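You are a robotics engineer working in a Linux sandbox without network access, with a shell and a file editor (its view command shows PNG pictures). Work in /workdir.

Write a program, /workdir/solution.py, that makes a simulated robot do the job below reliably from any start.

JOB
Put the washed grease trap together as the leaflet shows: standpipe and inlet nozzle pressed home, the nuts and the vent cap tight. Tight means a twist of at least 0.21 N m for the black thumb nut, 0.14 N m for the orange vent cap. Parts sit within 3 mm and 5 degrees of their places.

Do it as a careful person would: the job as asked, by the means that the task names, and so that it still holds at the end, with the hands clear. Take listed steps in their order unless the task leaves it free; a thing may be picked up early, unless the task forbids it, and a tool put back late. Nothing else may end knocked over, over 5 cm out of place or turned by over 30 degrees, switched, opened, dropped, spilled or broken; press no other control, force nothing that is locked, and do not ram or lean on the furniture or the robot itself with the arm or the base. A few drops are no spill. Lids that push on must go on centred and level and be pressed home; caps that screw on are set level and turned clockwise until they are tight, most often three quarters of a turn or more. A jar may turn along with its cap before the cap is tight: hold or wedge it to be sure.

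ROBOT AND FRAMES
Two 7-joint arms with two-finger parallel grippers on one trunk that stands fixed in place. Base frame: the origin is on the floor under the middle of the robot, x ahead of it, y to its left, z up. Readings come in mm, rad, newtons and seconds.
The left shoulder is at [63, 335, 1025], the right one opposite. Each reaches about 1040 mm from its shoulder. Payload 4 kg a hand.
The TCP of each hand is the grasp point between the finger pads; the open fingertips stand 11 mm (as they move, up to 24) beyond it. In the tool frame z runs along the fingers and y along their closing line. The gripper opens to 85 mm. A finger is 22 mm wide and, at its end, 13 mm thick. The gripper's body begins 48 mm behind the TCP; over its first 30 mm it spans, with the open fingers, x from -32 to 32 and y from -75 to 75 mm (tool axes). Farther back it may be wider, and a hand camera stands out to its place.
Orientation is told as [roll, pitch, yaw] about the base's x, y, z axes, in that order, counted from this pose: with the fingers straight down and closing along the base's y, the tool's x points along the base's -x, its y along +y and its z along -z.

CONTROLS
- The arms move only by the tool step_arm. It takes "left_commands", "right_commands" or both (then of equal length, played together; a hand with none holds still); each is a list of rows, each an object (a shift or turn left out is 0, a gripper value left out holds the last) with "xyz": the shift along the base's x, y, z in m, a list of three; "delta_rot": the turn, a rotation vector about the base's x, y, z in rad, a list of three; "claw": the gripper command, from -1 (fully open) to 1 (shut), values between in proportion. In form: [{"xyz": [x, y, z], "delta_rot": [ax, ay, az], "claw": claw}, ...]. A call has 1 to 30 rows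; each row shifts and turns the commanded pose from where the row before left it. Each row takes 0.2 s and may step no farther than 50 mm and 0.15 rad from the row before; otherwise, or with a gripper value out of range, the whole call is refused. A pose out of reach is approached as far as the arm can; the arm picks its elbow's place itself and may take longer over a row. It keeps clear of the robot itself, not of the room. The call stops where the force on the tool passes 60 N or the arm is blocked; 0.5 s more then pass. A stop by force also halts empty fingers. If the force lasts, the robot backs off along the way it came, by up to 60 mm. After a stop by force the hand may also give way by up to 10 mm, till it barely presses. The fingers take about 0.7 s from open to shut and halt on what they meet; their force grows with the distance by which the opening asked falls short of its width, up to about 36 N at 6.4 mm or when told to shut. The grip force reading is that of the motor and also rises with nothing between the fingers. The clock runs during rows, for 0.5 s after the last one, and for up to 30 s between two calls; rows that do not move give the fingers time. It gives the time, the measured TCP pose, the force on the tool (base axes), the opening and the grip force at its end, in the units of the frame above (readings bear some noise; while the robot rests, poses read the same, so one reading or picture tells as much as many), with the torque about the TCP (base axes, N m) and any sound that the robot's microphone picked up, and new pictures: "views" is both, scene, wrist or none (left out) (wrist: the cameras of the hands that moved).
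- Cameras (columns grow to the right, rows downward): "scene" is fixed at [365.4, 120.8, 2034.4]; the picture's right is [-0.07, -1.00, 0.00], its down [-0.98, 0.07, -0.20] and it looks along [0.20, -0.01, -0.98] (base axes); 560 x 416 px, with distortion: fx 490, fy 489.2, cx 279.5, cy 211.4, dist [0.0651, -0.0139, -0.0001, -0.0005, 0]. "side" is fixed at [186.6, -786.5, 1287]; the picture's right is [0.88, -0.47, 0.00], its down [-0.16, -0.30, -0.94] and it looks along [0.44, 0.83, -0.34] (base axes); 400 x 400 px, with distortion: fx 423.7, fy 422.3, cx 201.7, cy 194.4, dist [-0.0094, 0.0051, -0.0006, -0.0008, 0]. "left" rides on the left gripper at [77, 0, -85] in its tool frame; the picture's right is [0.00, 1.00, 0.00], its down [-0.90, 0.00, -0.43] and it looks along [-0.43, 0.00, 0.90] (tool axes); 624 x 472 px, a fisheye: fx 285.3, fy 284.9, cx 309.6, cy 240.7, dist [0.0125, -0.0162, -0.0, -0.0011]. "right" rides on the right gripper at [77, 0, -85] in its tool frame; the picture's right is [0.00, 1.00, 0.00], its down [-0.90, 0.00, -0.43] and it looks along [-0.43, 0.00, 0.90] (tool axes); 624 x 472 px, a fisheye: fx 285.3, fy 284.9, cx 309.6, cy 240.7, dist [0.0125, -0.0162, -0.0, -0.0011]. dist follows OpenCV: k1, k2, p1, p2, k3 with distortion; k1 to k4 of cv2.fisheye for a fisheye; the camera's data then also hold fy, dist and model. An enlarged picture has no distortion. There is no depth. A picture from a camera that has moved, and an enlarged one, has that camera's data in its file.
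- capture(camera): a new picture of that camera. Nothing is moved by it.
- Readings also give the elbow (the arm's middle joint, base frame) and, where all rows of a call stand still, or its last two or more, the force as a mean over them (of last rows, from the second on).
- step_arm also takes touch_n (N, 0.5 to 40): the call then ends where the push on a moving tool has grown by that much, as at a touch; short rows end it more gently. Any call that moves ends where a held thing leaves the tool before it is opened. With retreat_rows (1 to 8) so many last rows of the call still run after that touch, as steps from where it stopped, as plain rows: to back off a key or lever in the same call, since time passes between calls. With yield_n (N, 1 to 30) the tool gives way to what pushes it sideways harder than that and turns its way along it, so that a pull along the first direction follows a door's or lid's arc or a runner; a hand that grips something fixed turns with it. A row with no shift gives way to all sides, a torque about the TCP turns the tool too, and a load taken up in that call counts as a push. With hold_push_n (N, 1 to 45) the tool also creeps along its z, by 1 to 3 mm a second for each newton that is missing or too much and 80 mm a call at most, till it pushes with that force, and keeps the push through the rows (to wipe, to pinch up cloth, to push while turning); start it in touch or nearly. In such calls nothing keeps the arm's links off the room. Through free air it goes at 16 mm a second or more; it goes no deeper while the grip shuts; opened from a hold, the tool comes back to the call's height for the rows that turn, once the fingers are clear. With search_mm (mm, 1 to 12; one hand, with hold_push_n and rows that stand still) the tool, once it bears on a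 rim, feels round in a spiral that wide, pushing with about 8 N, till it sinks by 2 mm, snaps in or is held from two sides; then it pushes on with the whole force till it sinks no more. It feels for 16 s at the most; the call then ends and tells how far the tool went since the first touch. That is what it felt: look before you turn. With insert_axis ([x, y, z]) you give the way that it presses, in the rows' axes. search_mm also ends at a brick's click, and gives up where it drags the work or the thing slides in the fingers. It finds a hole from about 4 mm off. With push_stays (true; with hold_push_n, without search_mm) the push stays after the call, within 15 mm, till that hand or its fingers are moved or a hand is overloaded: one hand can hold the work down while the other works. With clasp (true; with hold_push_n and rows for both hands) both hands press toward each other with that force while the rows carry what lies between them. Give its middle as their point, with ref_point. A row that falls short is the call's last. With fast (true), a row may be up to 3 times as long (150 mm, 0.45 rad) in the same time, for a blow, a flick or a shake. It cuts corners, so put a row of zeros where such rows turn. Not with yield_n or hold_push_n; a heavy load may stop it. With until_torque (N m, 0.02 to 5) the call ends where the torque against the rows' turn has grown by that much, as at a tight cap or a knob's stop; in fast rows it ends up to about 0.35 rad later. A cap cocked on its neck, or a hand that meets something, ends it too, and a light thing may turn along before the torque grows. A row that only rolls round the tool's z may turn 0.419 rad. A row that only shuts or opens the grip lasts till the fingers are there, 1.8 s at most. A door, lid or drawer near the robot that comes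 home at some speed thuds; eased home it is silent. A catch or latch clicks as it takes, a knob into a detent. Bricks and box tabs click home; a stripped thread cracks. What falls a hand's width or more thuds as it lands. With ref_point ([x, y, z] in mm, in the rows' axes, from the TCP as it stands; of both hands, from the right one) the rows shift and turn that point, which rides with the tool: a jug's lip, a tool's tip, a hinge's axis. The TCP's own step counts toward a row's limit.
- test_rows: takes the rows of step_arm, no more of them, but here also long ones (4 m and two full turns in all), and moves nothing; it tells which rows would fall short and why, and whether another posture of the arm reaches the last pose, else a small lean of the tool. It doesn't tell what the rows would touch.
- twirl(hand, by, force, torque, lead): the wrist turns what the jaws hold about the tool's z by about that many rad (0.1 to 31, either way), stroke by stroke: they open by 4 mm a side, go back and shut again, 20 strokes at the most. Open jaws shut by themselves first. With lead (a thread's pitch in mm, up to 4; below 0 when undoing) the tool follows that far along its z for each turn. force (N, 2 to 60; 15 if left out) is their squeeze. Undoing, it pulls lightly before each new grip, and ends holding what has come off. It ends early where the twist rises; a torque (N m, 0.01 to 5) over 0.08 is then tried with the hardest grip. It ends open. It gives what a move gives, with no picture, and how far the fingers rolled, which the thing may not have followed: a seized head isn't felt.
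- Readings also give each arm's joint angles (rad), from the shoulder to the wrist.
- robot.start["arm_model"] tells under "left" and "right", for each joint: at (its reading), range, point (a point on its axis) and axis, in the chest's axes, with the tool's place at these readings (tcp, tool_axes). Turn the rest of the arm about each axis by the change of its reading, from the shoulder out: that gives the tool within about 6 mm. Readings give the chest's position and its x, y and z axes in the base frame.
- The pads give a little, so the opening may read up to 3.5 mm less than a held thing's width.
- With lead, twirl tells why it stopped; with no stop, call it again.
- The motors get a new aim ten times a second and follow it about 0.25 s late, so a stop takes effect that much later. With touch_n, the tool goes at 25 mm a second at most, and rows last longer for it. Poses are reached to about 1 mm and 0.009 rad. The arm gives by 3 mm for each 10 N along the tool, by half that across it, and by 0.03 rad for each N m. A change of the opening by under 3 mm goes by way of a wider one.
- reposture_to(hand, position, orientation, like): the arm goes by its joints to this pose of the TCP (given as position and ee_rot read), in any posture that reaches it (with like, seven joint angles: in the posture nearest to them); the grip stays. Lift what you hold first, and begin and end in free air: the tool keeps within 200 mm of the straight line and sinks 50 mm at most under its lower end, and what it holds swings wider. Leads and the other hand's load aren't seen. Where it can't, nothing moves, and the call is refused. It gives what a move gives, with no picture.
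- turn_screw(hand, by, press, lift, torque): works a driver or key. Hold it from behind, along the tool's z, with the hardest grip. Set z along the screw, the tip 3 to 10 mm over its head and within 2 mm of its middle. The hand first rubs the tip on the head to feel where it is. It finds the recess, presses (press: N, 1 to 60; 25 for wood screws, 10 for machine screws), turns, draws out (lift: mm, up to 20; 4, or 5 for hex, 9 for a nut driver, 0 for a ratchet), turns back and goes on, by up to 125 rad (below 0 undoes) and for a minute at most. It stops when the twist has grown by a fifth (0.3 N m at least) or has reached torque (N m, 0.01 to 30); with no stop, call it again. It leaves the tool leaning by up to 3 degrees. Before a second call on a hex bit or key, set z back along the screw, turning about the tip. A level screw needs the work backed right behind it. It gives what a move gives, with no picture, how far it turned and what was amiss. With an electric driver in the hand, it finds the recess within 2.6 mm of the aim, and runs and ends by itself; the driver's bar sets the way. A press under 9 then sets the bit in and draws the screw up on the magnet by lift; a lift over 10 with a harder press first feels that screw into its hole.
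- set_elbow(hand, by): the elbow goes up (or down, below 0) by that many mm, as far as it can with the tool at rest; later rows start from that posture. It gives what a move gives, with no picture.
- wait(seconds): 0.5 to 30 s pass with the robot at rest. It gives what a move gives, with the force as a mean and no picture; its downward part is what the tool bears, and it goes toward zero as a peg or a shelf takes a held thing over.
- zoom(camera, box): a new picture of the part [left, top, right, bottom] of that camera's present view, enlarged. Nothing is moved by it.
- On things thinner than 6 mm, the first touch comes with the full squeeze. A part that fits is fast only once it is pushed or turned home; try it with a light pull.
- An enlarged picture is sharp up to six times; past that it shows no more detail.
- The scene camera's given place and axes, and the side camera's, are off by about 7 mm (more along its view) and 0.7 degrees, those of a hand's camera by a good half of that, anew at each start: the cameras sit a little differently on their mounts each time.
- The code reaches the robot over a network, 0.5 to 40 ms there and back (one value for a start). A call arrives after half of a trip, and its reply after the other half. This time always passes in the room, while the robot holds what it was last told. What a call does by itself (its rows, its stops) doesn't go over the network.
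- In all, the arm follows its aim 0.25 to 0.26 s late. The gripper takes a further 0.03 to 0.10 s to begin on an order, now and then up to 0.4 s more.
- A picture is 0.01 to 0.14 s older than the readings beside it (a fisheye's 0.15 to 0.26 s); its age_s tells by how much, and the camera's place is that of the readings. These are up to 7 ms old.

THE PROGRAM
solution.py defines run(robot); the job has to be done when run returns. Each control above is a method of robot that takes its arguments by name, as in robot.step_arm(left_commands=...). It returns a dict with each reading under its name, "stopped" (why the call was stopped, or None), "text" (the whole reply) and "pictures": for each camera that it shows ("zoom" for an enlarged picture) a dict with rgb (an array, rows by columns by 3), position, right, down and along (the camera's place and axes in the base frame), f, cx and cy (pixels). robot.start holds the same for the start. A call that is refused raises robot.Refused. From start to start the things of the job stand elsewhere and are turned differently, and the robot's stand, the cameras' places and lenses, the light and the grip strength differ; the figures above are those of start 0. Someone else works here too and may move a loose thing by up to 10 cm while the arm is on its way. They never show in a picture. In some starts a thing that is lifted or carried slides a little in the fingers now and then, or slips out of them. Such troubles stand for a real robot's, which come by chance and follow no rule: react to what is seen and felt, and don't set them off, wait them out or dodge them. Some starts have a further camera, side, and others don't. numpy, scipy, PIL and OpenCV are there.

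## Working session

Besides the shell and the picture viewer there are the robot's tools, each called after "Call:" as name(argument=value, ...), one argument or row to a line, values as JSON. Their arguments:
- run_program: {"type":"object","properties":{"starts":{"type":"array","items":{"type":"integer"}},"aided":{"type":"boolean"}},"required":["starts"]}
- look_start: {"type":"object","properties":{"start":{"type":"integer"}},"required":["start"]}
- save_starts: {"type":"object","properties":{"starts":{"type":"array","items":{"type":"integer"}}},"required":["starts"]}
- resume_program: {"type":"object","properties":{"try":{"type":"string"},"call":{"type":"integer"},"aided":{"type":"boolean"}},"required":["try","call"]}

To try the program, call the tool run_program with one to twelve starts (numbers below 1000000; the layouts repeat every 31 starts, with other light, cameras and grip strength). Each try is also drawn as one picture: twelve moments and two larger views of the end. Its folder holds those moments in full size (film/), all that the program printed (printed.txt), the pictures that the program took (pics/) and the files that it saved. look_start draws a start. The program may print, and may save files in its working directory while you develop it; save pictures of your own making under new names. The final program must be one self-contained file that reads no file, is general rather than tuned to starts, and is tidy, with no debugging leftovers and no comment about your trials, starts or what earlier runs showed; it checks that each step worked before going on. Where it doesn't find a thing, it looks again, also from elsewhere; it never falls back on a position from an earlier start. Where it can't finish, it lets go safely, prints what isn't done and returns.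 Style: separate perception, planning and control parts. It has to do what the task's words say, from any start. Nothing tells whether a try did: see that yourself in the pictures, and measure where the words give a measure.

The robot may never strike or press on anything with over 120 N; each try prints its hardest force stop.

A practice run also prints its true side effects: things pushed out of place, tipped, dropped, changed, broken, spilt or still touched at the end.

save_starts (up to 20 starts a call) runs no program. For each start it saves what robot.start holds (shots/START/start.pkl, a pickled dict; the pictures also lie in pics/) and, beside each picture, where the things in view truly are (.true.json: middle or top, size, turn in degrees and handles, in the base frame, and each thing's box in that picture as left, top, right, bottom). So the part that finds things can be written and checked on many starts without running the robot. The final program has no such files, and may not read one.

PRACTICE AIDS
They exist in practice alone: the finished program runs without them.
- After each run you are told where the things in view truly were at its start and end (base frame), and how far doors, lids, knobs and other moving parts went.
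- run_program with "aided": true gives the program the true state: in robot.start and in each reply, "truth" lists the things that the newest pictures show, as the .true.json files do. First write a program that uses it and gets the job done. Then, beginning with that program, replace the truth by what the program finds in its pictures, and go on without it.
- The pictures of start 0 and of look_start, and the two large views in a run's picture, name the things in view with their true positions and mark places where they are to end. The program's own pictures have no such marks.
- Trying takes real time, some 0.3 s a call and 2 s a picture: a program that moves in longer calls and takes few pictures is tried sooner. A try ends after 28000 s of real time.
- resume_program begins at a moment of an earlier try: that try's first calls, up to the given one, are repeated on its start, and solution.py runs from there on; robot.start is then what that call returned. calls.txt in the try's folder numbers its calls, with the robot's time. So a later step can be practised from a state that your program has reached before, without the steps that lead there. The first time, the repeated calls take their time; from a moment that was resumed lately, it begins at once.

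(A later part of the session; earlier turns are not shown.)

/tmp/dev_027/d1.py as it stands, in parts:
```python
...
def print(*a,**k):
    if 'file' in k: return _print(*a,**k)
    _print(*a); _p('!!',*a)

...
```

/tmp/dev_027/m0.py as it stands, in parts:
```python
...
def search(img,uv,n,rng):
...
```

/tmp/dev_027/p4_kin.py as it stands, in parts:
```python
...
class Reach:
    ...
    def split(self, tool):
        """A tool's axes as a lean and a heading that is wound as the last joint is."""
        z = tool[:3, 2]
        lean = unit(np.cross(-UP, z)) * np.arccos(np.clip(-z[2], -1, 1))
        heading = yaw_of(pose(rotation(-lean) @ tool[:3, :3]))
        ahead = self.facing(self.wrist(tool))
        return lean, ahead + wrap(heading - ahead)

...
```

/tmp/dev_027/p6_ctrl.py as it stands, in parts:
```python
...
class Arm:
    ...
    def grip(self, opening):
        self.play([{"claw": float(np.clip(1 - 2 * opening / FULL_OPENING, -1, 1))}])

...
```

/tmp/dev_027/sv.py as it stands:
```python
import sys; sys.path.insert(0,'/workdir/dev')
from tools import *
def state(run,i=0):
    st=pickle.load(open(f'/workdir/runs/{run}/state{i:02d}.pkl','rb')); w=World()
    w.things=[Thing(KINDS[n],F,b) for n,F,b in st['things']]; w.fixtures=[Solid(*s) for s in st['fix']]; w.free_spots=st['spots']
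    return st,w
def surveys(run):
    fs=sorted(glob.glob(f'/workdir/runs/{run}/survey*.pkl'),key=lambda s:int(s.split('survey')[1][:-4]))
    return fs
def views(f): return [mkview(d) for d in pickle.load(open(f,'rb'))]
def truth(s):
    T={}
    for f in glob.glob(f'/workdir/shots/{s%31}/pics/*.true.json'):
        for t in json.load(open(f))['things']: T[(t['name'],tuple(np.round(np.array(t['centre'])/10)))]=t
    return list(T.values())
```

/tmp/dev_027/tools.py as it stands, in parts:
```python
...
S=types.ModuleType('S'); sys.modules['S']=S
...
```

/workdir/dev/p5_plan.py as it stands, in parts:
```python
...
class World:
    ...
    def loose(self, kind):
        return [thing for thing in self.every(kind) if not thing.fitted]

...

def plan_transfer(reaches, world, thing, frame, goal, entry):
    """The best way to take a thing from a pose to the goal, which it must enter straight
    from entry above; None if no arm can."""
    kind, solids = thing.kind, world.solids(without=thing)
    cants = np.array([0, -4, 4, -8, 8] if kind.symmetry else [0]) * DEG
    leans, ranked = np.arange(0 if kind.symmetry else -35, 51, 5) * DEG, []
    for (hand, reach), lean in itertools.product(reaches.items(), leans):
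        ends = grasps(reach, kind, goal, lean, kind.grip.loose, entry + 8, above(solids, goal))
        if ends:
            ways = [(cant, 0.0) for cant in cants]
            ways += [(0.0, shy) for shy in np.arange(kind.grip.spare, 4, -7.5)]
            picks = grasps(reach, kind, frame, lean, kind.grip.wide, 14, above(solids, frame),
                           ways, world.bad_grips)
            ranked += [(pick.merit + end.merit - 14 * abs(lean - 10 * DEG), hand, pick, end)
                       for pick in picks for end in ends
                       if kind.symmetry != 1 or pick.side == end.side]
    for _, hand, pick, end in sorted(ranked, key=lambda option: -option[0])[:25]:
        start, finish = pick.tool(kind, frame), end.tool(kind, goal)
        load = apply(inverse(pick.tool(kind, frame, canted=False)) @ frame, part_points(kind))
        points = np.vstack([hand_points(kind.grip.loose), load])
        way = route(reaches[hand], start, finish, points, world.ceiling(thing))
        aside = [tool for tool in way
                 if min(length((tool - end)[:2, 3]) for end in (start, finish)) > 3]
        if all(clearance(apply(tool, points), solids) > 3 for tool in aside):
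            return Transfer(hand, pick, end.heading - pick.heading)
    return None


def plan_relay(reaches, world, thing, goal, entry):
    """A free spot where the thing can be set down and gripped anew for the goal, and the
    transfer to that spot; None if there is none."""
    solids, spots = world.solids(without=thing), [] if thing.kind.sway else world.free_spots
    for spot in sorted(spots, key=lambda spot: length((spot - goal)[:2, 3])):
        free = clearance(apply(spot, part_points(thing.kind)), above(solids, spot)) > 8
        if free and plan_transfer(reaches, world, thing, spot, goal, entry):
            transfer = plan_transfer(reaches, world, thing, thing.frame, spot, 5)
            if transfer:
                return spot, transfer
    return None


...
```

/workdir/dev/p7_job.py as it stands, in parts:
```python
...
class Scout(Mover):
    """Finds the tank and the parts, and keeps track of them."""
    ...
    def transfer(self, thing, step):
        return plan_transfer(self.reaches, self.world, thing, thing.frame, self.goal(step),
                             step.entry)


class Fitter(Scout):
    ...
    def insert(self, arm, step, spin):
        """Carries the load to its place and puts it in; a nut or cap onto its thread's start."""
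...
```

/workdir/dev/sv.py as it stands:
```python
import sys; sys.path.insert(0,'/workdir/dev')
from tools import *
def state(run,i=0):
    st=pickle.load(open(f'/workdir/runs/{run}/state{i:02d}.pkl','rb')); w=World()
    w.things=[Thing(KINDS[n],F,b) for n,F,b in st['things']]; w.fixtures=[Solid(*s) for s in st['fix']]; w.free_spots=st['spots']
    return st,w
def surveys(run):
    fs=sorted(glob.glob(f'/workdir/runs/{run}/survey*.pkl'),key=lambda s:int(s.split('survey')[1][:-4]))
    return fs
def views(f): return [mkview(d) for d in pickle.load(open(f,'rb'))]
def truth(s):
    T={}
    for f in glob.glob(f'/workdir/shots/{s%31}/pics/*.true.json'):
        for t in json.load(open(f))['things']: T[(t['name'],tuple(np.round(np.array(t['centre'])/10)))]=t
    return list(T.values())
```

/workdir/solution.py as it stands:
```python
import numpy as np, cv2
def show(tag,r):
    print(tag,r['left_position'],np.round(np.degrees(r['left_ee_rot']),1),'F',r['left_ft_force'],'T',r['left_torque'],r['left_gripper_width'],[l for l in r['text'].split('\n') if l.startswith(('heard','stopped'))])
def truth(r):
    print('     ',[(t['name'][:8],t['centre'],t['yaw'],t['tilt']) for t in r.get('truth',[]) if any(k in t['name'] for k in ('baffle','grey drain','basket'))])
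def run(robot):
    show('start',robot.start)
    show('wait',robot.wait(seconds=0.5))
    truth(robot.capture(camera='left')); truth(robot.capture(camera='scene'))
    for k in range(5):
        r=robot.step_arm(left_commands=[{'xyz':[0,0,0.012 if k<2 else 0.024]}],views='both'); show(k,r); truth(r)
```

Call:
resume_program(
  try="029_start25",
  call=136,
  aided=true,
)

```text
start 25: the program ran to its end; ended at 278 s after 8 calls; force stops 0; side effects: trap weir1 is still touched; picture: runs/031_start25/film.png
truly, at the start (base frame, mm): steel grease trap tank middle [678.0, 65.0, 912.0], turned -90.0 degrees; green baffle middle [632.0, -143.0, 901.0], turned -90.0 degrees; yellow baffle middle [632.0, -233.0, 901.0], turned -90.0 degrees; green baffle middle [632.0, -188.0, 901.0], turned -90.0 degrees; red siphon bell middle [726.0, -462.0, 866.0], turned 8.0 degrees; steel strainer basket middle [782.0, -200.0, 875.0], turned 0.0 degrees; grey trap lid middle [760.0, 415.0, 859.0], turned -90.0 degrees; white standpipe middle [800.0, -327.0, 888.0], turned -163.0 degrees; black thumb nut middle [592.0, 295.0, 852.0], turned -90.0 degrees; black thumb nut middle [546.0, 624.0, 848.0], turned 95.0 degrees; black thumb nut middle [561.0, 423.0, 852.0], turned 153.0 degrees; black thumb nut middle [606.0, 647.0, 848.0], turned 56.0 degrees; blue inlet nozzle middle [531.0, -311.0, 867.0], turned 161.0 degrees; orange vent cap middle [607.0, 476.0, 853.0], turned 175.0 degrees
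truly, at the end (base frame, mm): steel grease trap tank middle [678.0, 65.0, 912.0], turned -90.0 degrees; green baffle middle [632.0, -151.0, 1010.0], turned -90.0 degrees; yellow baffle middle [675.0, -285.0, 903.0], turned -179.0 degrees; green baffle middle [695.0, -199.0, 954.0], turned -88.0 degrees; red siphon bell middle [726.0, -462.0, 866.0], turned 8.0 degrees; steel strainer basket middle [785.0, -208.0, 889.0], turned 1.0 degrees; grey trap lid middle [760.0, 415.0, 859.0], turned -90.0 degrees; white standpipe middle [839.0, -333.0, 869.0], turned -98.0 degrees; black thumb nut middle [592.0, 295.0, 852.0], turned -90.0 degrees; black thumb nut middle [546.0, 624.0, 848.0], turned 95.0 degrees; black thumb nut middle [561.0, 423.0, 852.0], turned 153.0 degrees; black thumb nut middle [606.0, 647.0, 848.0], turned 56.0 degrees; blue inlet nozzle middle [529.0, -311.0, 867.0], turned 160.0 degrees; orange vent cap middle [607.0, 476.0, 853.0], turned 175.0 degrees; grey draining tray middle [683.0, -255.0, 911.0], turned -89.0 degrees; grease trap leaflet middle [933.0, 40.0, 973.0], turned -90.0 degrees
start [628.3, -142.8, 971.3] [   7.5   15.2 -178. ] F [-0.3, -0.6, -4.8] T [0.44, -0.08, 0.1] 4.8 []
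wait [628.4, -142.6, 972.1] [   8.1   15.  -177.7] F [0.1, -0.8, -3.3] T [0.45, -0.22, 0.05] 4.8 []
      [('green ba', [631.0, -148.0, 916.0], -90.0, 5), ('yellow b', [633.0, -245.0, 912.0], -90.0, 4), ('green ba', [633.0, -200.0, 912.0], -90.0, 4), ('steel st', [781.0, -206.0, 878.0], 0.0, 3), ('grey dra', [690.0, -252.0, 864.0], -90.0, 3)]
      [('green ba', [631.0, -148.0, 916.0], -90.0, 5), ('yellow b', [633.0, -245.0, 912.0], -90.0, 4), ('green ba', [633.0, -200.0, 912.0], -90.0, 4), ('steel st', [781.0, -206.0, 878.0], 0.0, 3), ('grey dra', [690.0, -252.0, 864.0], -90.0, 3)]
0 [628.3, -142.7, 984.0] [   8.2   14.9 -177.7] F [-1.1, 0.6, -3.8] T [0.5, -0.17, 0.11] 4.8 []
      [('green ba', [631.0, -149.0, 928.0], -90.0, 5), ('yellow b', [635.0, -245.0, 920.0], -90.0, 6), ('green ba', [635.0, -200.0, 920.0], -90.0, 6), ('steel st', [781.0, -206.0, 880.0], 0.0, 5), ('grey dra', [690.0, -252.0, 871.0], -90.0, 5)]
1 [628.0, -142.3, 994.7] [   8.1   15.1 -177.7] F [-0.6, 0.5, -4.0] T [0.48, -0.22, 0.02] 4.8 []
      [('green ba', [631.0, -148.0, 939.0], -90.0, 5), ('yellow b', [636.0, -245.0, 928.0], -90.0, 8), ('green ba', [636.0, -200.0, 928.0], -90.0, 8), ('steel st', [782.0, -206.0, 882.0], 0.0, 8), ('grey dra', [690.0, -252.0, 876.0], -90.0, 8)]
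2 [628.8, -143.3, 1019.1] [   8.2   14.8 -177.6] F [-2.1, 0.3, -3.6] T [0.35, -0.04, 0.09] 4.8 []
      [('green ba', [631.0, -149.0, 963.0], -89.0, 6), ('yellow b', [642.0, -247.0, 944.0], -90.0, 13), ('green ba', [640.0, -201.0, 944.0], -90.0, 13), ('steel st', [781.0, -207.0, 886.0], 0.0, 13), ('grey dra', [689.0, -253.0, 888.0], -89.0, 13)]
3 [629.6, -141.7, 1042.9] [   8.3   14.8 -177.8] F [0.0, -0.5, -4.1] T [0.41, -0.12, 0.02] 4.3 []
      [('green ba', [632.0, -148.0, 987.0], -90.0, 6), ('yellow b', [665.0, -247.0, 952.0], -91.0, 19), ('green ba', [686.0, -198.0, 946.0], -89.0, 17), ('steel st', [788.0, -207.0, 887.0], 0.0, 17), ('grey dra', [686.0, -253.0, 900.0], -90.0, 17)]
4 [629.5, -144.2, 1066.2] [   8.2   14.9 -177.7] F [-0.2, 0.1, -2.9] T [0.33, -0.16, 0.11] 4.3 []
      [('green ba', [632.0, -151.0, 1010.0], -90.0, 6), ('yellow b', [675.0, -285.0, 903.0], -179.0, 95), ('green ba', [695.0, -199.0, 954.0], -88.0, 22), ('steel st', [785.0, -208.0, 889.0], 1.0, 22), ('grey dra', [683.0, -255.0, 911.0], -89.0, 22)]
```

```bash
cd /workdir; grep -h "PLAN" runs/02[2-8]*/log.txt | grep -v "cant 0" | grep -v None | sed 's/.*PLAN//' | awk '{print $1,$2}' | sort | uniq -c;  grep "PLAN" runs/02[4-8]*/log.txt | grep -v "cant 0" | grep -v None | cut -c6-200 | sort -u -k1,1 | head -20; python3 - <<'E'
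import glob,re,collections,numpy as np
W=collections.defaultdict(list)
for f in sorted(glob.glob('/workdir/runs/02[4-8]*/log.txt')):
    k=None
    for l in open(f):
        m=re.search(r'STEP \d+ (.*) at',l)
        if m: k=m[1]
        m=re.search(r'lower gap (-[\d.]+) .* F \[(.*)\]',l)
        if m and float(m[1])<-1.4: W[k].append(eval(m[2])[2])
for k,v in W.items(): print(k,len(v),np.mean(v).round(2),np.std(v).round(2),min(v))
E
cat > /tmp/t.py <<'E'
import sys; sys.path.insert(0,'/workdir/dev')
from sv import *
import S,types,re
src=open('/workdir/dev/p5_plan.py').read()
exec(src[src.index('def plan_transfer'):src.index('def plan_relay')].replace('[0, -4, 4, -8, 8]','[0]').replace('1 * 0','').replace('kind.grip.wide, 14,','kind.grip.wide, 36 if kind.sway else 14,'),S.__dict__)
seen=set()
for run in sorted(glob.glob('/workdir/runs/0[23]*/state00.pkl'),reverse=True):
    run=run.split('/')[3]; L=int(run.split('start')[1])%31
    if L in seen or int(run[:3])<22: continue
    seen.add(L); out=[]
    for k in (0,1,2,5,6):
        try: st,w=state(run,k)
        except FileNotFoundError: continue
        f=Scout(types.SimpleNamespace(start=st['start'])); f.world=w; f.reaches={h:f.arms[h].reach for h in st['reaches']}
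        o=[]
        for t in w.loose(STEPS[k].kind):
            tr=f.transfer(t,STEPS[k]); o.append(tr and f"{tr.hand[0]}{tr.grasp.lean/DEG:.0f} m{tr.grasp.merit:.0f}")
        out.append(o)
    print(run,out,flush=True)
E
python3 /tmp/t.py
```

```text
      6 green baffle
      1 lid (759.9,415.2,843.0)
      1 lid (760.1,415.2,842.8)
      1 lid (761.0,364.7,843.2)
      6 strainer basket
024_start0/log.txt:612/1200 c370 PLAN strainer basket (761.4,-186.9,841.9) y6.9 t0.0 -> (659.2,-2.6,895.0) y82.6 t0.0 right head 97 lean 20 cant -4 end -7 m19
025_start0/log.txt:219/630 c122 PLAN green baffle (632.2,-143.4,841.6) y90.2 t2.3 -> (665.5,46.6,847.0) y82.7 t0.0 left head 0 lean 20 cant -4 shy 0.0 end -7 m25
025_start0/log.txt:219/631 c122 PLAN green baffle (632.2,-143.4,841.6) y90.2 t2.3 -> (665.5,46.6,847.0) y82.7 t0.0 left head 0 lean 20 cant -4 shy 0.0 end -7 m25
025_start0/log.txt:623/1282 c375 PLAN strainer basket (762.1,-186.6,840.4) y6.9 t0.0 -> (659.3,-2.6,895.0) y82.7 t0.0 right head 97 lean 20 cant -4 shy 0.0 end -7 m19
026_start12/log.txt:212/1129 c119 PLAN green baffle (582.1,-143.8,840.6) y90.2 t2.4 -> (639.4,110.7,847.0) y-93.0 t0.0 left head 0 lean 10 cant -4 shy 0.0 end -3 m23
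026_start12/log.txt:212/1132 c119 PLAN green baffle (582.1,-143.8,840.6) y90.2 t2.4 -> (639.4,110.7,847.0) y-93.0 t0.0 left head 0 lean 10 cant -4 shy 0.0 end -3 m23
026_start2/log.txt:567/1673 c362 PLAN strainer basket (781.6,-349.2,845.1) y0.0 t0.0 -> (661.2,12.0,895.0) y-85.9 t0.0 right head -90 lean 15 cant 8 shy 0.0 end 4 m16
027_start16/log.txt:212/809 c119 PLAN green baffle (631.9,-144.2,841.0) y90.2 t2.5 -> (643.6,104.0,847.0) y-90.0 t0.0 left head 0 lean 15 cant -4 shy 0.0 end -0 m24
027_start16/log.txt:212/810 c119 PLAN green baffle (631.9,-144.2,841.0) y90.2 t2.5 -> (643.6,104.0,847.0) y-90.0 t0.0 left head 0 lean 15 cant -4 shy 0.0 end -0 m24
028_start109/log.txt:581/1537 c384 PLAN lid (760.1,415.2,842.8) y-90.0 t0.0 -> (643.8,69.9,964.8) y-90.0 t0.0 left head -90 lean 10 cant 4 shy 0.0 end -90 m20
028_start16/log.txt:596/1576 c398 PLAN lid (759.9,415.2,843.0) y-90.0 t0.0 -> (643.6,70.1,964.8) y-90.0 t0.0 left head -90 lean 10 cant 4 shy 0.0 end -90 m22
028_start62/log.txt:628/1610 c377 PLAN strainer basket (761.7,-187.3,842.2) y7.0 t0.0 -> (659.6,-3.3,895.0) y82.7 t0.0 right head 97 lean 20 cant -4 shy 0.0 end -7 m18
green baffle 63 -0.41 0.53 -1.7
yellow baffle 32 -0.42 0.8 -1.5
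siphon bell 31 -0.15 0.64 -1.2
strainer basket 31 -1.15 0.44 -2.3
inlet nozzle 1 4.5 0.0 4.5
thumb nut 16 3.05 3.04 0.1
030_start25 [['l30 m20', 'l25 m25'], ['r25 m35']]
028_start62 [['r25 m24', 'l25 m25'], ['r30 m32'], ['l30 m30'], [None], ['l15 m26']]
028_start49 [['r15 m26', 'r15 m30'], ['r10 m35'], ['r10 m35'], ['r20 m29'], ['l10 m30']]
028_start45 [['l10 m24', 'l10 m28'], ['l10 m34'], ['l10 m34'], ['l10 m33'], ['l5 m33']]
028_start38 [['r10 m25', 'r10 m28'], ['r10 m35'], ['r10 m35'], ['r10 m28'], ['l20 m30']]
028_start36 [['r25 m24', 'r25 m27'], ['r15 m35'], ['r15 m35'], ['r25 m28'], ['l10 m30']]
028_start16 [['r25 m26', 'l25 m25'], ['r25 m35'], ['r20 m35'], ['r30 m26'], ['l0 m24']]
027_start97 [['r15 m26', 'r10 m29'], ['r10 m35'], ['r10 m35'], ['r15 m28'], ['l25 m30']]
027_start65 [['l25 m22', 'l20 m26'], ['r20 m35'], ['r15 m35'], ['r30 m30'], ['l10 m30']]
027_start41 [['r10 m26', 'r10 m27'], ['r10 m34'], ['r10 m34'], ['r10 m32'], ['r10 m34']]
027_start19 [['r15 m26', 'r15 m26'], ['r10 m35'], ['r10 m35'], ['r20 m28'], ['l10 m30']]
027_start17 [['r10 m28', 'r10 m27'], ['r10 m35'], ['r10 m35'], ['r10 m29'], ['l10 m31']]
027_start132 [['r10 m25', 'r10 m28'], ['r10 m35'], ['r10 m35'], ['r10 m27'], ['l15 m31']]
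026_start37 [['r15 m31', 'r15 m28'], ['r15 m35'], ['r10 m35'], ['r20 m29'], ['l15 m30']]
026_start2 [['r20 m26', 'r15 m27'], ['r15 m35'], ['r15 m35'], [None], ['l30 m25']]
026_start13 [['r10 m25', 'r10 m28'], ['r10 m35'], ['r10 m35'], ['r10 m29'], ['l15 m31']]
026_start12 [['l25 m21', 'l20 m25'], ['r25 m34'], ['r20 m34'], ['r30 m29'], ['l10 m30']]
026_start11 [['r10 m26', 'r10 m27'], ['r10 m35'], ['r10 m35'], ['r10 m29'], ['l20 m30']]
026_start1 [['r20 m25', 'r20 m26'], ['r15 m35'], ['r10 m35'], ['r20 m28'], ['l10 m30']]
023_start9 [['r25 m24', 'r25 m27'], ['r20 m35'], ['r15 m35'], [None], ['l5 m23']]
022_start15 [['r10 m28', 'r10 m27'], ['r10 m35'], ['r10 m35'], ['r10 m28'], ['l10 m31']]
```

```bash
cd /workdir && ls dev && wc -l dev/p[0-9]*.py && cat dev/build.sh && dev/build.sh && wc -l solution.py
```

```text
b.sh
build.sh
cov.py
d1.py
ed.py
lg.sh
m0.py
m1.py
m2.py
m3.py
m4.py
m5.py
m6.py
m7.py
m8.py
m9.py
mc.py
mc2.py
mc3.py
mont.py
p1_geom.py
p2_shapes.py
p3_see.py
p4_kin.py
p5_plan.py
p6_ctrl.py
p7_job.py
sv.py
sv2.py
t1.py
t2.py
t3.py
tools.py
x0.py
x1.py
x2.py
x3.py
x5.npy
x7.py
x8.py
x9.py
xh.py
  113 dev/p1_geom.py
  233 dev/p2_shapes.py
  434 dev/p3_see.py
  107 dev/p4_kin.py
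  275 dev/p5_plan.py
  163 dev/p6_ctrl.py
  672 dev/p7_job.py
 1997 total
#!/bin/bash
cd /workdir; cat dev/p[0-9]*.py "$@" > solution.py; python3 -m py_compile solution.py
1997 solution.py
```

```bash
cd /workdir && cat dev/p2_shapes.py
```

```text
# ---------------------------------------------------------------------------
# Shapes. A part's frame lies in the middle of its foot, with z up. The tank's
# and the lid's x points to the outlet (red) end; a baffle's x is across it.
# ---------------------------------------------------------------------------

BENCH = 840.0
TANK_FLOOR = 7.0
FLANGE = 125.2
SLOTS = (-34.0, 4.0, 42.0)
SPIGOT = 88.0
STUDS = [(-105.0, -84.0), (105.0, 84.0), (-105.0, 84.0), (105.0, -84.0)]
STUD_TOP = 144.0
LID_PLATE = 6.0
INLET = -83.2
VENT = 88.0


@dataclass
class Solid:
    """A box, or an upright cylinder inscribed in that box."""

    frame: np.ndarray
    half: np.ndarray
    round: bool = False

    def at(self, frame):
        return Solid(frame @ self.frame, self.half, self.round)

    def extent(self):
        """The half sizes of the box round it, along the axes that it is given in."""
        return np.abs(self.frame[:3, :3]) @ self.half

    def corners(self):
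        if self.round:
            angles = np.arange(40) * np.pi / 20
            plan = np.column_stack([np.cos(angles), np.sin(angles)])
        else:
            plan = np.array([[1, 1], [-1, 1], [-1, -1], [1, -1]])
        points = [np.column_stack([plan, np.full(len(plan), z)]) for z in (-1, 1)]
        return apply(self.frame, np.vstack(points) * self.half)

    def skin(self, pitch=9.0):
        """Points spread over the surface."""
        counts = np.ceil(2 * self.half / pitch).astype(int) + 1
        grid = np.array(list(itertools.product(*[np.linspace(-1, 1, n) for n in counts])))
        grid = grid[np.abs(grid).max(axis=1) > 0.999]
        if self.round:
            square = np.abs(grid[:, :2]).max(axis=1, keepdims=True)
            grid[:, :2] = unit(grid[:, :2]) * square
        return apply(self.frame, grid * self.half)

    def distance(self, points):
        local = np.abs((points - self.frame[:3, 3]) @ self.frame[:3, :3])
        if self.round:
            radial = np.hypot(local[:, 0], local[:, 1]) - self.half[0]
            over = np.column_stack([radial, local[:, 2] - self.half[2]])
        else:
            over = local - self.half
        return np.linalg.norm(np.maximum(over, 0), axis=1) + np.minimum(over.max(axis=1), 0)

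    def hides(self, eye, ways):
        """Which of the ways from the eye (one in each column) pass through this solid's box."""
        axes = self.frame[:3, :3]
        start, ways = (eye - self.frame[:3, 3]) @ axes, axes.T @ ways + 1e-9
        one, other = (-self.half - start)[:, None] / ways, (self.half - start)[:, None] / ways
        enter = np.minimum(one, other).max(axis=0)
        leave = np.maximum(one, other).min(axis=0)
        return (enter < leave) & (enter > 0) & (enter < 0.995)


def box(x, y, z):
    low, high = np.array([sorted(x), sorted(y), sorted(z)], float).T
    return Solid(pose(place=(low + high) / 2), (high - low) / 2)


def cylinder(radius, z, x=0.0, y=0.0):
    half = np.array([radius, radius, (z[1] - z[0]) / 2])
    return Solid(level(x, y, (z[0] + z[1]) / 2), half, round=True)


@dataclass
class Piece:
    """A convex piece of a part, with the colour by which its outline shows."""

    solid: Solid
    colour: str
    mark: bool = False


@dataclass
class Grip:
    """How a part is gripped: its width between the pads, how far the fingertips reach
    below its top, its yaw of the closing line (None for a round part), and by how much
    the fingers may stay higher where a rim is in their way."""

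    width: float
    bite: float
    across: float = None
    spare: float = 0.0

    @property
    def wide(self):
        return max(self.width + 18, 28)

    @property
    def loose(self):
        return self.width + 11


@dataclass(eq=False)
class Kind:
    """How a kind of thing looks, the room that it takes and how it is gripped.
    Symmetry counts the yaws at which it looks the same (0 if round); spots are points with
    their colours; least is how many outline points must be in view to know it; sway is how
    far it may lean about its y where it stands; deck is where other parts can stand on it."""

    name: str
    pieces: list
    height: float
    grip: Grip = None
    symmetry: int = 0
    bulk: list = field(default_factory=list)
    spots: list = None
    least: int = 25
    sway: float = 0.0
    deck: Solid = None

    def __post_init__(self):
        self.bulk = self.bulk + [piece.solid for piece in self.pieces if not piece.mark]
        if self.spots is None:
            self.spots = [(apply(piece.solid.frame, [0, 0, 0.7 * piece.solid.half[2]]),
                           piece.colour) for piece in self.pieces[:1]]
        self.spot = np.asarray(self.spots[0][0], float)

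    def corners(self):
        return np.vstack([piece.solid.corners() for piece in self.pieces])

    def carrying(self, kind, frame):
        """How this kind looks with a part on it at a pose."""
        whole = copy.copy(self)
        whole.pieces = self.pieces + [Piece(piece.solid.at(frame), piece.colour, piece.mark)
                                      for piece in kind.pieces]
        return whole

    def yaws(self, step=6 * DEG):
        return np.arange(0, 2 * np.pi / self.symmetry - 1e-6, step)


def hole(radius, z, colour, x=0.0, y=0.0):
    return Piece(cylinder(radius, (z, z), x, y), colour, mark=True)


def rim(x, y, width, z):
    """Four walls of this width, just inside the rectangle of these half sizes."""
    return ([box((side * x, side * (x - width)), (-y, y), z) for side in (-1, 1)]
            + [box((-x, x), (side * y, side * (y - width)), z) for side in (-1, 1)])


def sticker(x, colour):
    return Piece(box(x, (-50, 50), (FLANGE, FLANGE)), colour, mark=True)


TANK = Kind("tank", [sticker((131, 148), "red"), sticker((-148, -131), "blue")], FLANGE,
            symmetry=1, least=150, deck=box((-115, 115), (-60, 60), (0, TANK_FLOOR)),
            bulk=rim(150, 95, 24, (0, FLANGE - 1))
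            + [cylinder(3, (FLANGE, STUD_TOP), x, y) for x, y in STUDS]
            + [box((x - 7, x + 7), (59 * side, 71 * side), (TANK_FLOOR, 112))
               for x in SLOTS for side in (-1, 1)])
GREEN = Kind("green baffle", [Piece(box((-2, 2), (-18, 18), (60, 114.5)), "green"),
                              Piece(box((-2, 2), (-69, 69), (0, 69)), "green")],
             115, Grip(4, 26, across=0), symmetry=2, sway=0.05)
YELLOW = Kind("yellow baffle", [Piece(box((-2, 2), (-69, 69), (30, 115)), "yellow")],
              115, Grip(4, 26, across=0), symmetry=2, sway=0.05,
              bulk=[box((-2, 2), (-69, 69), (0, 30))])
PIPE = Kind("standpipe", [Piece(cylinder(15.9, (0, 87.5)), "white"), hole(12.5, 88, "any")],
            88, Grip(31.5, 27, spare=15))
BELL = Kind("siphon bell", [Piece(cylinder(22, (0, 50.5)), "red")], 52,
            Grip(43.5, 25, spare=12))
BASKET = Kind("strainer basket", [Piece(box((-4.8, 4.8), (-66, 66), (44, 62.5)), "black")],
              63, Grip(10, 16, across=0), symmetry=2, bulk=[box((-39, 39), (-67.5, 67.5), (0, 44))],
              spots=[((0, y, 60), "black") for y in (0, -50, 50, -25, 25)])
LID = Kind("lid", [Piece(box((-39.7, 39.7), (-7.5, 7.5), (LID_PLATE, 31)), "black"),
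                   Piece(cylinder(20, (LID_PLATE, 16), INLET), "blue")]
           + [hole(4, LID_PLATE, "hole", x, y) for x, y in STUDS],
           31, Grip(16, 19, across=90 * DEG), symmetry=1,
           deck=box((-150, 150), (-95, 95), (0, LID_PLATE)),
           bulk=[box((-150, 150), (-95, 95), (0, LID_PLATE - 1)), cylinder(4, (0, 19), VENT)],
           spots=[((INLET - 17, 0, 15), "blue")] + [((x, 0, 27), "black") for x in (0, -30, 30)])
NUT = Kind("thumb nut", [Piece(cylinder(14.15, (4, 17)), "black"), hole(3.3, 17, "any")],
           17, Grip(29.4, 13.5, spare=7))
CAP = Kind("vent cap", [Piece(cylinder(14.75, (2, 18.3)), "orange")],
           19, Grip(29.7, 15, spare=7))
NOZZLE = Kind("inlet nozzle", [Piece(cylinder(15.2, (17, 52)), "blue"),
                               Piece(cylinder(13.3, (0, 13)), "blue"),
                               Piece(cylinder(20, (12, 18)), "blue"), hole(11, 54.5, "black")],
              55, Grip(31.2, 28, spare=14))

TRAY = Kind("blue tray", [Piece(box((-160, 160), (-162.5, 162.5), (9, 9)), "blue", mark=True)],
            12, symmetry=2, bulk=rim(160, 162.5, 3.5, (0, 12)), spots=[((155, 0, 9), "blue")])
TRAY_SPOTS = [level(x, y, 3.5) for x in (-100, 0, 100) for y in (-100, 0, 100)]
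SHEET = box((-210, 210), (-1, 1), (0, 297)).at(pose(rotation([-26.4 * DEG, 0, 0]), (0, 0, 4)))
LEAFLET = Kind("leaflet", [Piece(SHEET, "white")], 270, symmetry=1, least=200,
               spots=[(apply(SHEET.frame, [x, 0, z]), "white")
                      for z in (130, 40) for x in (198, -198)])
RACK_POSTS = [box((-11, 11), (46 * side, 69 * side), (0, 30)) for side in (-1, 1)]


def fingertip(opening):
    """How far the fingertips stand beyond the TCP."""
    return np.sqrt(57.5 ** 2 - (opening / 2 - 5.5) ** 2) - 33


def finger_solids(opening):
    gap, tip = opening / 2, fingertip(opening)
    solids = []
    for side in (-1, 1):
        solids += [box((-11, 11), (gap * side, (gap + 13) * side), (tip - 38, tip)),
                   box((-14, 14), (gap * side, (gap + 21) * side), (tip - 46, tip - 30)),
                   box((-20, 20), (gap * side, (gap + 32) * side), (tip - 60, tip - 42))]
    return solids


def hand_solids(opening):
    """The gripper and the wrist in the tool frame, without the camera."""
    knuckle = max(opening / 2 + 32, 62)
    return finger_solids(opening) + [box((-20, 20), (-knuckle, knuckle), (-90, -44)),
                                     box((-32, 32), (-42, 42), (-78, -48)),
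                                     cylinder(42, (-150, -78)), cylinder(48, (-330, -150))]


CAMERA_BODY = box((30, 102), (-24, 24), (-150, -74))
```

```bash
cd /workdir && cat dev/p5_plan.py
```

```text
def lookout(reach, target, distance, lean, swing=0.0, roll=0.0):
    """A pose in reach that looks at the target, leaning more if it has to; else None."""
    for more in np.arange(lean, 66 * DEG, 5 * DEG):
        tool = view_pose(target, distance, reach.facing(target) + swing, more, roll)
        if reach.slack(tool) > 4:
            return tool
    return None


def side_lookout(reach, target):
    """A pose from which a hand, on its own side, watches what the other holds at the target."""
    for distance, swing in itertools.product((400, 480, 560, 680), np.arange(40, -1, -10) * DEG):
        heading = reach.facing(target) - reach.side * swing
        eye = target - distance * tool_axes(heading, 55 * DEG)[:, 2]
        axes = tool_axes(heading, 58 * DEG)
        tool = pose(axes, eye - axes @ CAMERA_PLACE)
        if reach.slack(tool) > 20:
            return tool
    return None


@dataclass(eq=False)
class Thing:
    kind: Kind
    frame: np.ndarray
    fitted: bool = False

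    def solids(self):
        return [solid.at(self.frame) for solid in self.kind.bulk]


class World:
    """The things of the job, what else is in the way, the level spots that may be free,
    the tool's poses at grips that went wrong, and the yaw along the bench."""

    def __init__(self):
        self.things = []
        self.fixtures = []
        self.free_spots = []
        self.bad_grips = []
        self.along = 0.0

    def every(self, kind):
        return [thing for thing in self.things if thing.kind is kind]

    def loose(self, kind):
        return [thing for thing in self.every(kind) if not thing.fitted]

    def base(self):
        """The thing that the next part goes on: the lid once it is on, else the tank."""
        return [thing for thing in self.every(TANK) + self.every(LID) if thing.fitted][-1]

    def move_base(self, frame):
        change = frame @ inverse(self.base().frame)
        for thing in self.things:
            if thing.fitted:
                thing.frame = change @ thing.frame

    def riders(self, thing):
        """The parts that are fitted on top of a thing."""
        return [other for other in self.things if thing.kind is LID and thing.fitted
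                and other.fitted and other.frame[2, 3] > thing.frame[2, 3]]

    def looks(self, thing):
        kind = thing.kind
        for rider in self.riders(thing):
            kind = kind.carrying(rider.kind, inverse(thing.frame) @ rider.frame)
        return kind

    def solids(self, without=None):
        gone = [without] + self.riders(without) if without else []
        return self.fixtures + [solid for thing in self.things if thing not in gone
                                for solid in thing.solids()]

    def standing_room(self, places, decks):
        """Those of the places on the bench where no known thing stands; with decks, also
        the free ones on the tank's floor and on the lid."""
        places = places.copy()
        for thing in sorted(self.things, key=lambda thing: thing.frame[2, 3]):
            local = np.abs(apply(inverse(thing.frame), places * [1, 1, 0])[:, :2])
            size = np.abs(part_points(thing.kind)).max(axis=0)[:2]
            places[(local < size + 2).all(axis=1), 2] = 0
            deck = thing.kind.deck
            if decks and deck:
                top = raised(thing.frame, 2 * deck.half[2])
                probes = places * [1, 1, 0] + UP * (top[2, 3] + 5)
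                room = np.min([solid.distance(probes) for solid in above(thing.solids(), top)], 0)
                places[(local < deck.half[:2]).all(axis=1) & (room > 10), 2] = top[2, 3]
        return places[places[:, 2] > 0]

    def ceiling(self, without=None):
        """The height above which a hand and its load pass over all things of the job."""
        tops = [thing.frame[2, 3] + thing.kind.height for thing in self.things
                if thing is not without]
        return max(tops + [BENCH + STUD_TOP]) + 18


@functools.lru_cache(None)
def hand_points(opening):
    solids = hand_solids(opening) + [CAMERA_BODY]
    return np.vstack([solid.skin(6 if solid.half.max() < 80 else 14) for solid in solids])


@functools.lru_cache(None)
def swept_points(opening, width):
    """The hand with its fingers both at an opening and shut on a width."""
    shut = [solid.skin(3) for solid in finger_solids(width)[::3] + finger_solids(opening)[::3]]
    return np.vstack([hand_points(opening)] + shut)


@functools.lru_cache(None)
def part_points(kind):
    return np.vstack([solid.skin(8) for solid in kind.bulk])


def clearance(points, solids, most=10.0):
    """The distance from the points to the nearest solid, up to most."""
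    room = most
    low, high = points.min(axis=0), points.max(axis=0)
    for solid in solids:
        middle, half = solid.frame[:3, 3], solid.extent() + most
        if (middle - half < high).all() and (middle + half > low).all():
            near = points[(np.abs(points - middle) < half).all(axis=1)]
            room = min(room, solid.distance(near).min(initial=most))
    return room


def above(solids, frame):
    """The solids that rise beside a part, without those that it stands on."""
    return [solid for solid in solids if solid.frame[2, 3] + solid.extent()[2] > frame[2, 3] + 2]


def route(reach, start, goal, points, ceiling):
    """Poses that rise, cross with all the points (tool frame) above the ceiling, and descend."""

    def aloft(tool):
        return raised(tool, max(0.0, ceiling - (points @ tool[2, :3]).min() - tool[2, 3]))

    if length((goal - start)[:2, 3]) < 15 and length(turn_between(start, goal)) < 0.15:
        poses = reach.line(start, goal, 25)
    else:
        crossing = [aloft(tool) for tool in reach.line(aloft(start), aloft(goal), 35)]
        poses = reach.line(start, aloft(start), 25) + crossing + reach.line(aloft(goal), goal, 25)
    return [reach.drawn_in(tool) for tool in poses]


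def grasp_pose(kind, frame, heading, lean, cant=0.0):
    """The tool with its pads on a part's upright axis. It leans about the closing line,
    and is canted about the heading."""
    depth = kind.grip.bite / 2
    height = kind.height - kind.grip.bite + depth * np.cos(lean) + 11 * abs(np.sin(lean))
    pad = frame[:3, 3] + UP * height
    axes = tool_axes(heading, lean)
    tool = pose(axes, pad - axes[:, 2] * (fingertip(kind.grip.width) - depth))
    return turned(tool, cant * np.array([np.cos(heading), np.sin(heading), 0]), pad)


@dataclass
class Grasp:
    """One way of having a part in the hand where it stands; the fingers stay higher by shy."""

    heading: float
    lean: float
    cant: float
    shy: float
    side: int
    merit: float = 0.0

    def tool(self, kind, frame, canted=True):
        heading = yaw_of(frame) + self.heading
        return grasp_pose(kind, raised(frame, self.shy), heading, self.lean, self.cant * canted)


def grasps(reach, kind, frame, lean, opening, rise, solids, ways=((0.0, 0.0),), bad=()):
    """The best grasps, in any of the ways (cant and shy), that are clear of the solids and
    from which the hand can rise straight. Those that close as a bad one did count less."""
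    if kind.grip.across is None:
        headings = np.arange(24) * 15 * DEG
    else:
        headings = kind.grip.across + np.array([90, -90]) * DEG
    points, found = swept_points(opening, kind.grip.width), []
    for (side, heading), (cant, shy) in itertools.product(enumerate(headings), ways):
        grasp = Grasp(heading, lean, cant, shy, side)
        tool = grasp.tool(kind, frame)
        slack = min(reach.slack(tool), reach.slack(raised(tool, rise)))
        room = clearance(apply(tool, points), solids) if slack >= 0 else 0
        if room >= (0.5 if shy else 2):
            repeats = sum(length((tool - other)[:3, 3]) < 20
                          and abs(tool[:3, 1] @ other[:3, 1]) > 0.94 for other in bad)
            grasp.merit = (8 * np.sqrt(room) + 1.5 * np.sqrt(min(slack, 40)) - 20 * repeats
                           - 1.5 * reach.angles(tool)[2] ** 2 - 70 * abs(cant) - 1.5 * shy)
            found.append(grasp)
    return sorted(found, key=lambda grasp: -grasp.merit)[:4]


@dataclass
class Transfer:
    """How one arm takes a part to a place; spin is the part's yaw there, against the place's."""

    hand: str
    grasp: Grasp
    spin: float


def plan_transfer(reaches, world, thing, frame, goal, entry):
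    """The best way to take a thing from a pose to the goal, which it must enter straight
    from entry above; None if no arm can."""
    kind, solids = thing.kind, world.solids(without=thing)
    cants = np.array([0, -4, 4, -8, 8] if kind.symmetry else [0]) * DEG
    leans, ranked = np.arange(0 if kind.symmetry else -35, 51, 5) * DEG, []
    for (hand, reach), lean in itertools.product(reaches.items(), leans):
        ends = grasps(reach, kind, goal, lean, kind.grip.loose, entry + 8, above(solids, goal))
        if ends:
            ways = [(cant, 0.0) for cant in cants]
            ways += [(0.0, shy) for shy in np.arange(kind.grip.spare, 4, -7.5)]
            picks = grasps(reach, kind, frame, lean, kind.grip.wide, 14, above(solids, frame),
                           ways, world.bad_grips)
            ranked += [(pick.merit + end.merit - 14 * abs(lean - 10 * DEG), hand, pick, end)
                       for pick in picks for end in ends
                       if kind.symmetry != 1 or pick.side == end.side]
    for _, hand, pick, end in sorted(ranked, key=lambda option: -option[0])[:25]:
        start, finish = pick.tool(kind, frame), end.tool(kind, goal)
        load = apply(inverse(pick.tool(kind, frame, canted=False)) @ frame, part_points(kind))
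        points = np.vstack([hand_points(kind.grip.loose), load])
        way = route(reaches[hand], start, finish, points, world.ceiling(thing))
        aside = [tool for tool in way
                 if min(length((tool - end)[:2, 3]) for end in (start, finish)) > 3]
        if all(clearance(apply(tool, points), solids) > 3 for tool in aside):
            return Transfer(hand, pick, end.heading - pick.heading)
    return None


def plan_relay(reaches, world, thing, goal, entry):
    """A free spot where the thing can be set down and gripped anew for the goal, and the
    transfer to that spot; None if there is none."""
    solids, spots = world.solids(without=thing), [] if thing.kind.sway else world.free_spots
    for spot in sorted(spots, key=lambda spot: length((spot - goal)[:2, 3])):
        free = clearance(apply(spot, part_points(thing.kind)), above(solids, spot)) > 8
        if free and plan_transfer(reaches, world, thing, spot, goal, entry):
            transfer = plan_transfer(reaches, world, thing, thing.frame, spot, 5)
            if transfer:
                return spot, transfer
    return None


@dataclass
class Stroke:
    """The arc, clockwise from the first heading to the last, on which a hand turns a nut."""

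    hand: str
    lean: float
    first: float
    last: float


def plan_stroke(reaches, world, thing, frame):
    """The longest clear arc round a nut or cap that sits at this pose; None if there is none."""
    kind, solids = thing.kind, above(world.solids(without=thing), frame)
    solids = [solid for solid in solids if solid.distance(frame[None, :3, 3])[0] > 5]
    best, best_merit = None, 0.0
    for (hand, reach), lean in itertools.product(reaches.items(), np.arange(0, 51, 5) * DEG):

        def clear(heading):
            tool = grasp_pose(kind, frame, heading, lean)
            return (reach.slack(tool) > 8 and reach.slack(raised(tool, 20)) > 0
                    and clearance(apply(tool, hand_points(kind.grip.loose)), solids) > 4)

        headings = reach.facing(frame[:3, 3]) + np.arange(110, -111, -10) * DEG
        for arc in [list(arc) for free, arc in itertools.groupby(headings, clear) if free]:
            merit = arc[0] - arc[-1] - 0.8 * lean
            if arc[0] - arc[-1] > 55 * DEG and merit > best_merit:
                best, best_merit = Stroke(hand, lean, arc[0], arc[-1]), merit
    return best
```

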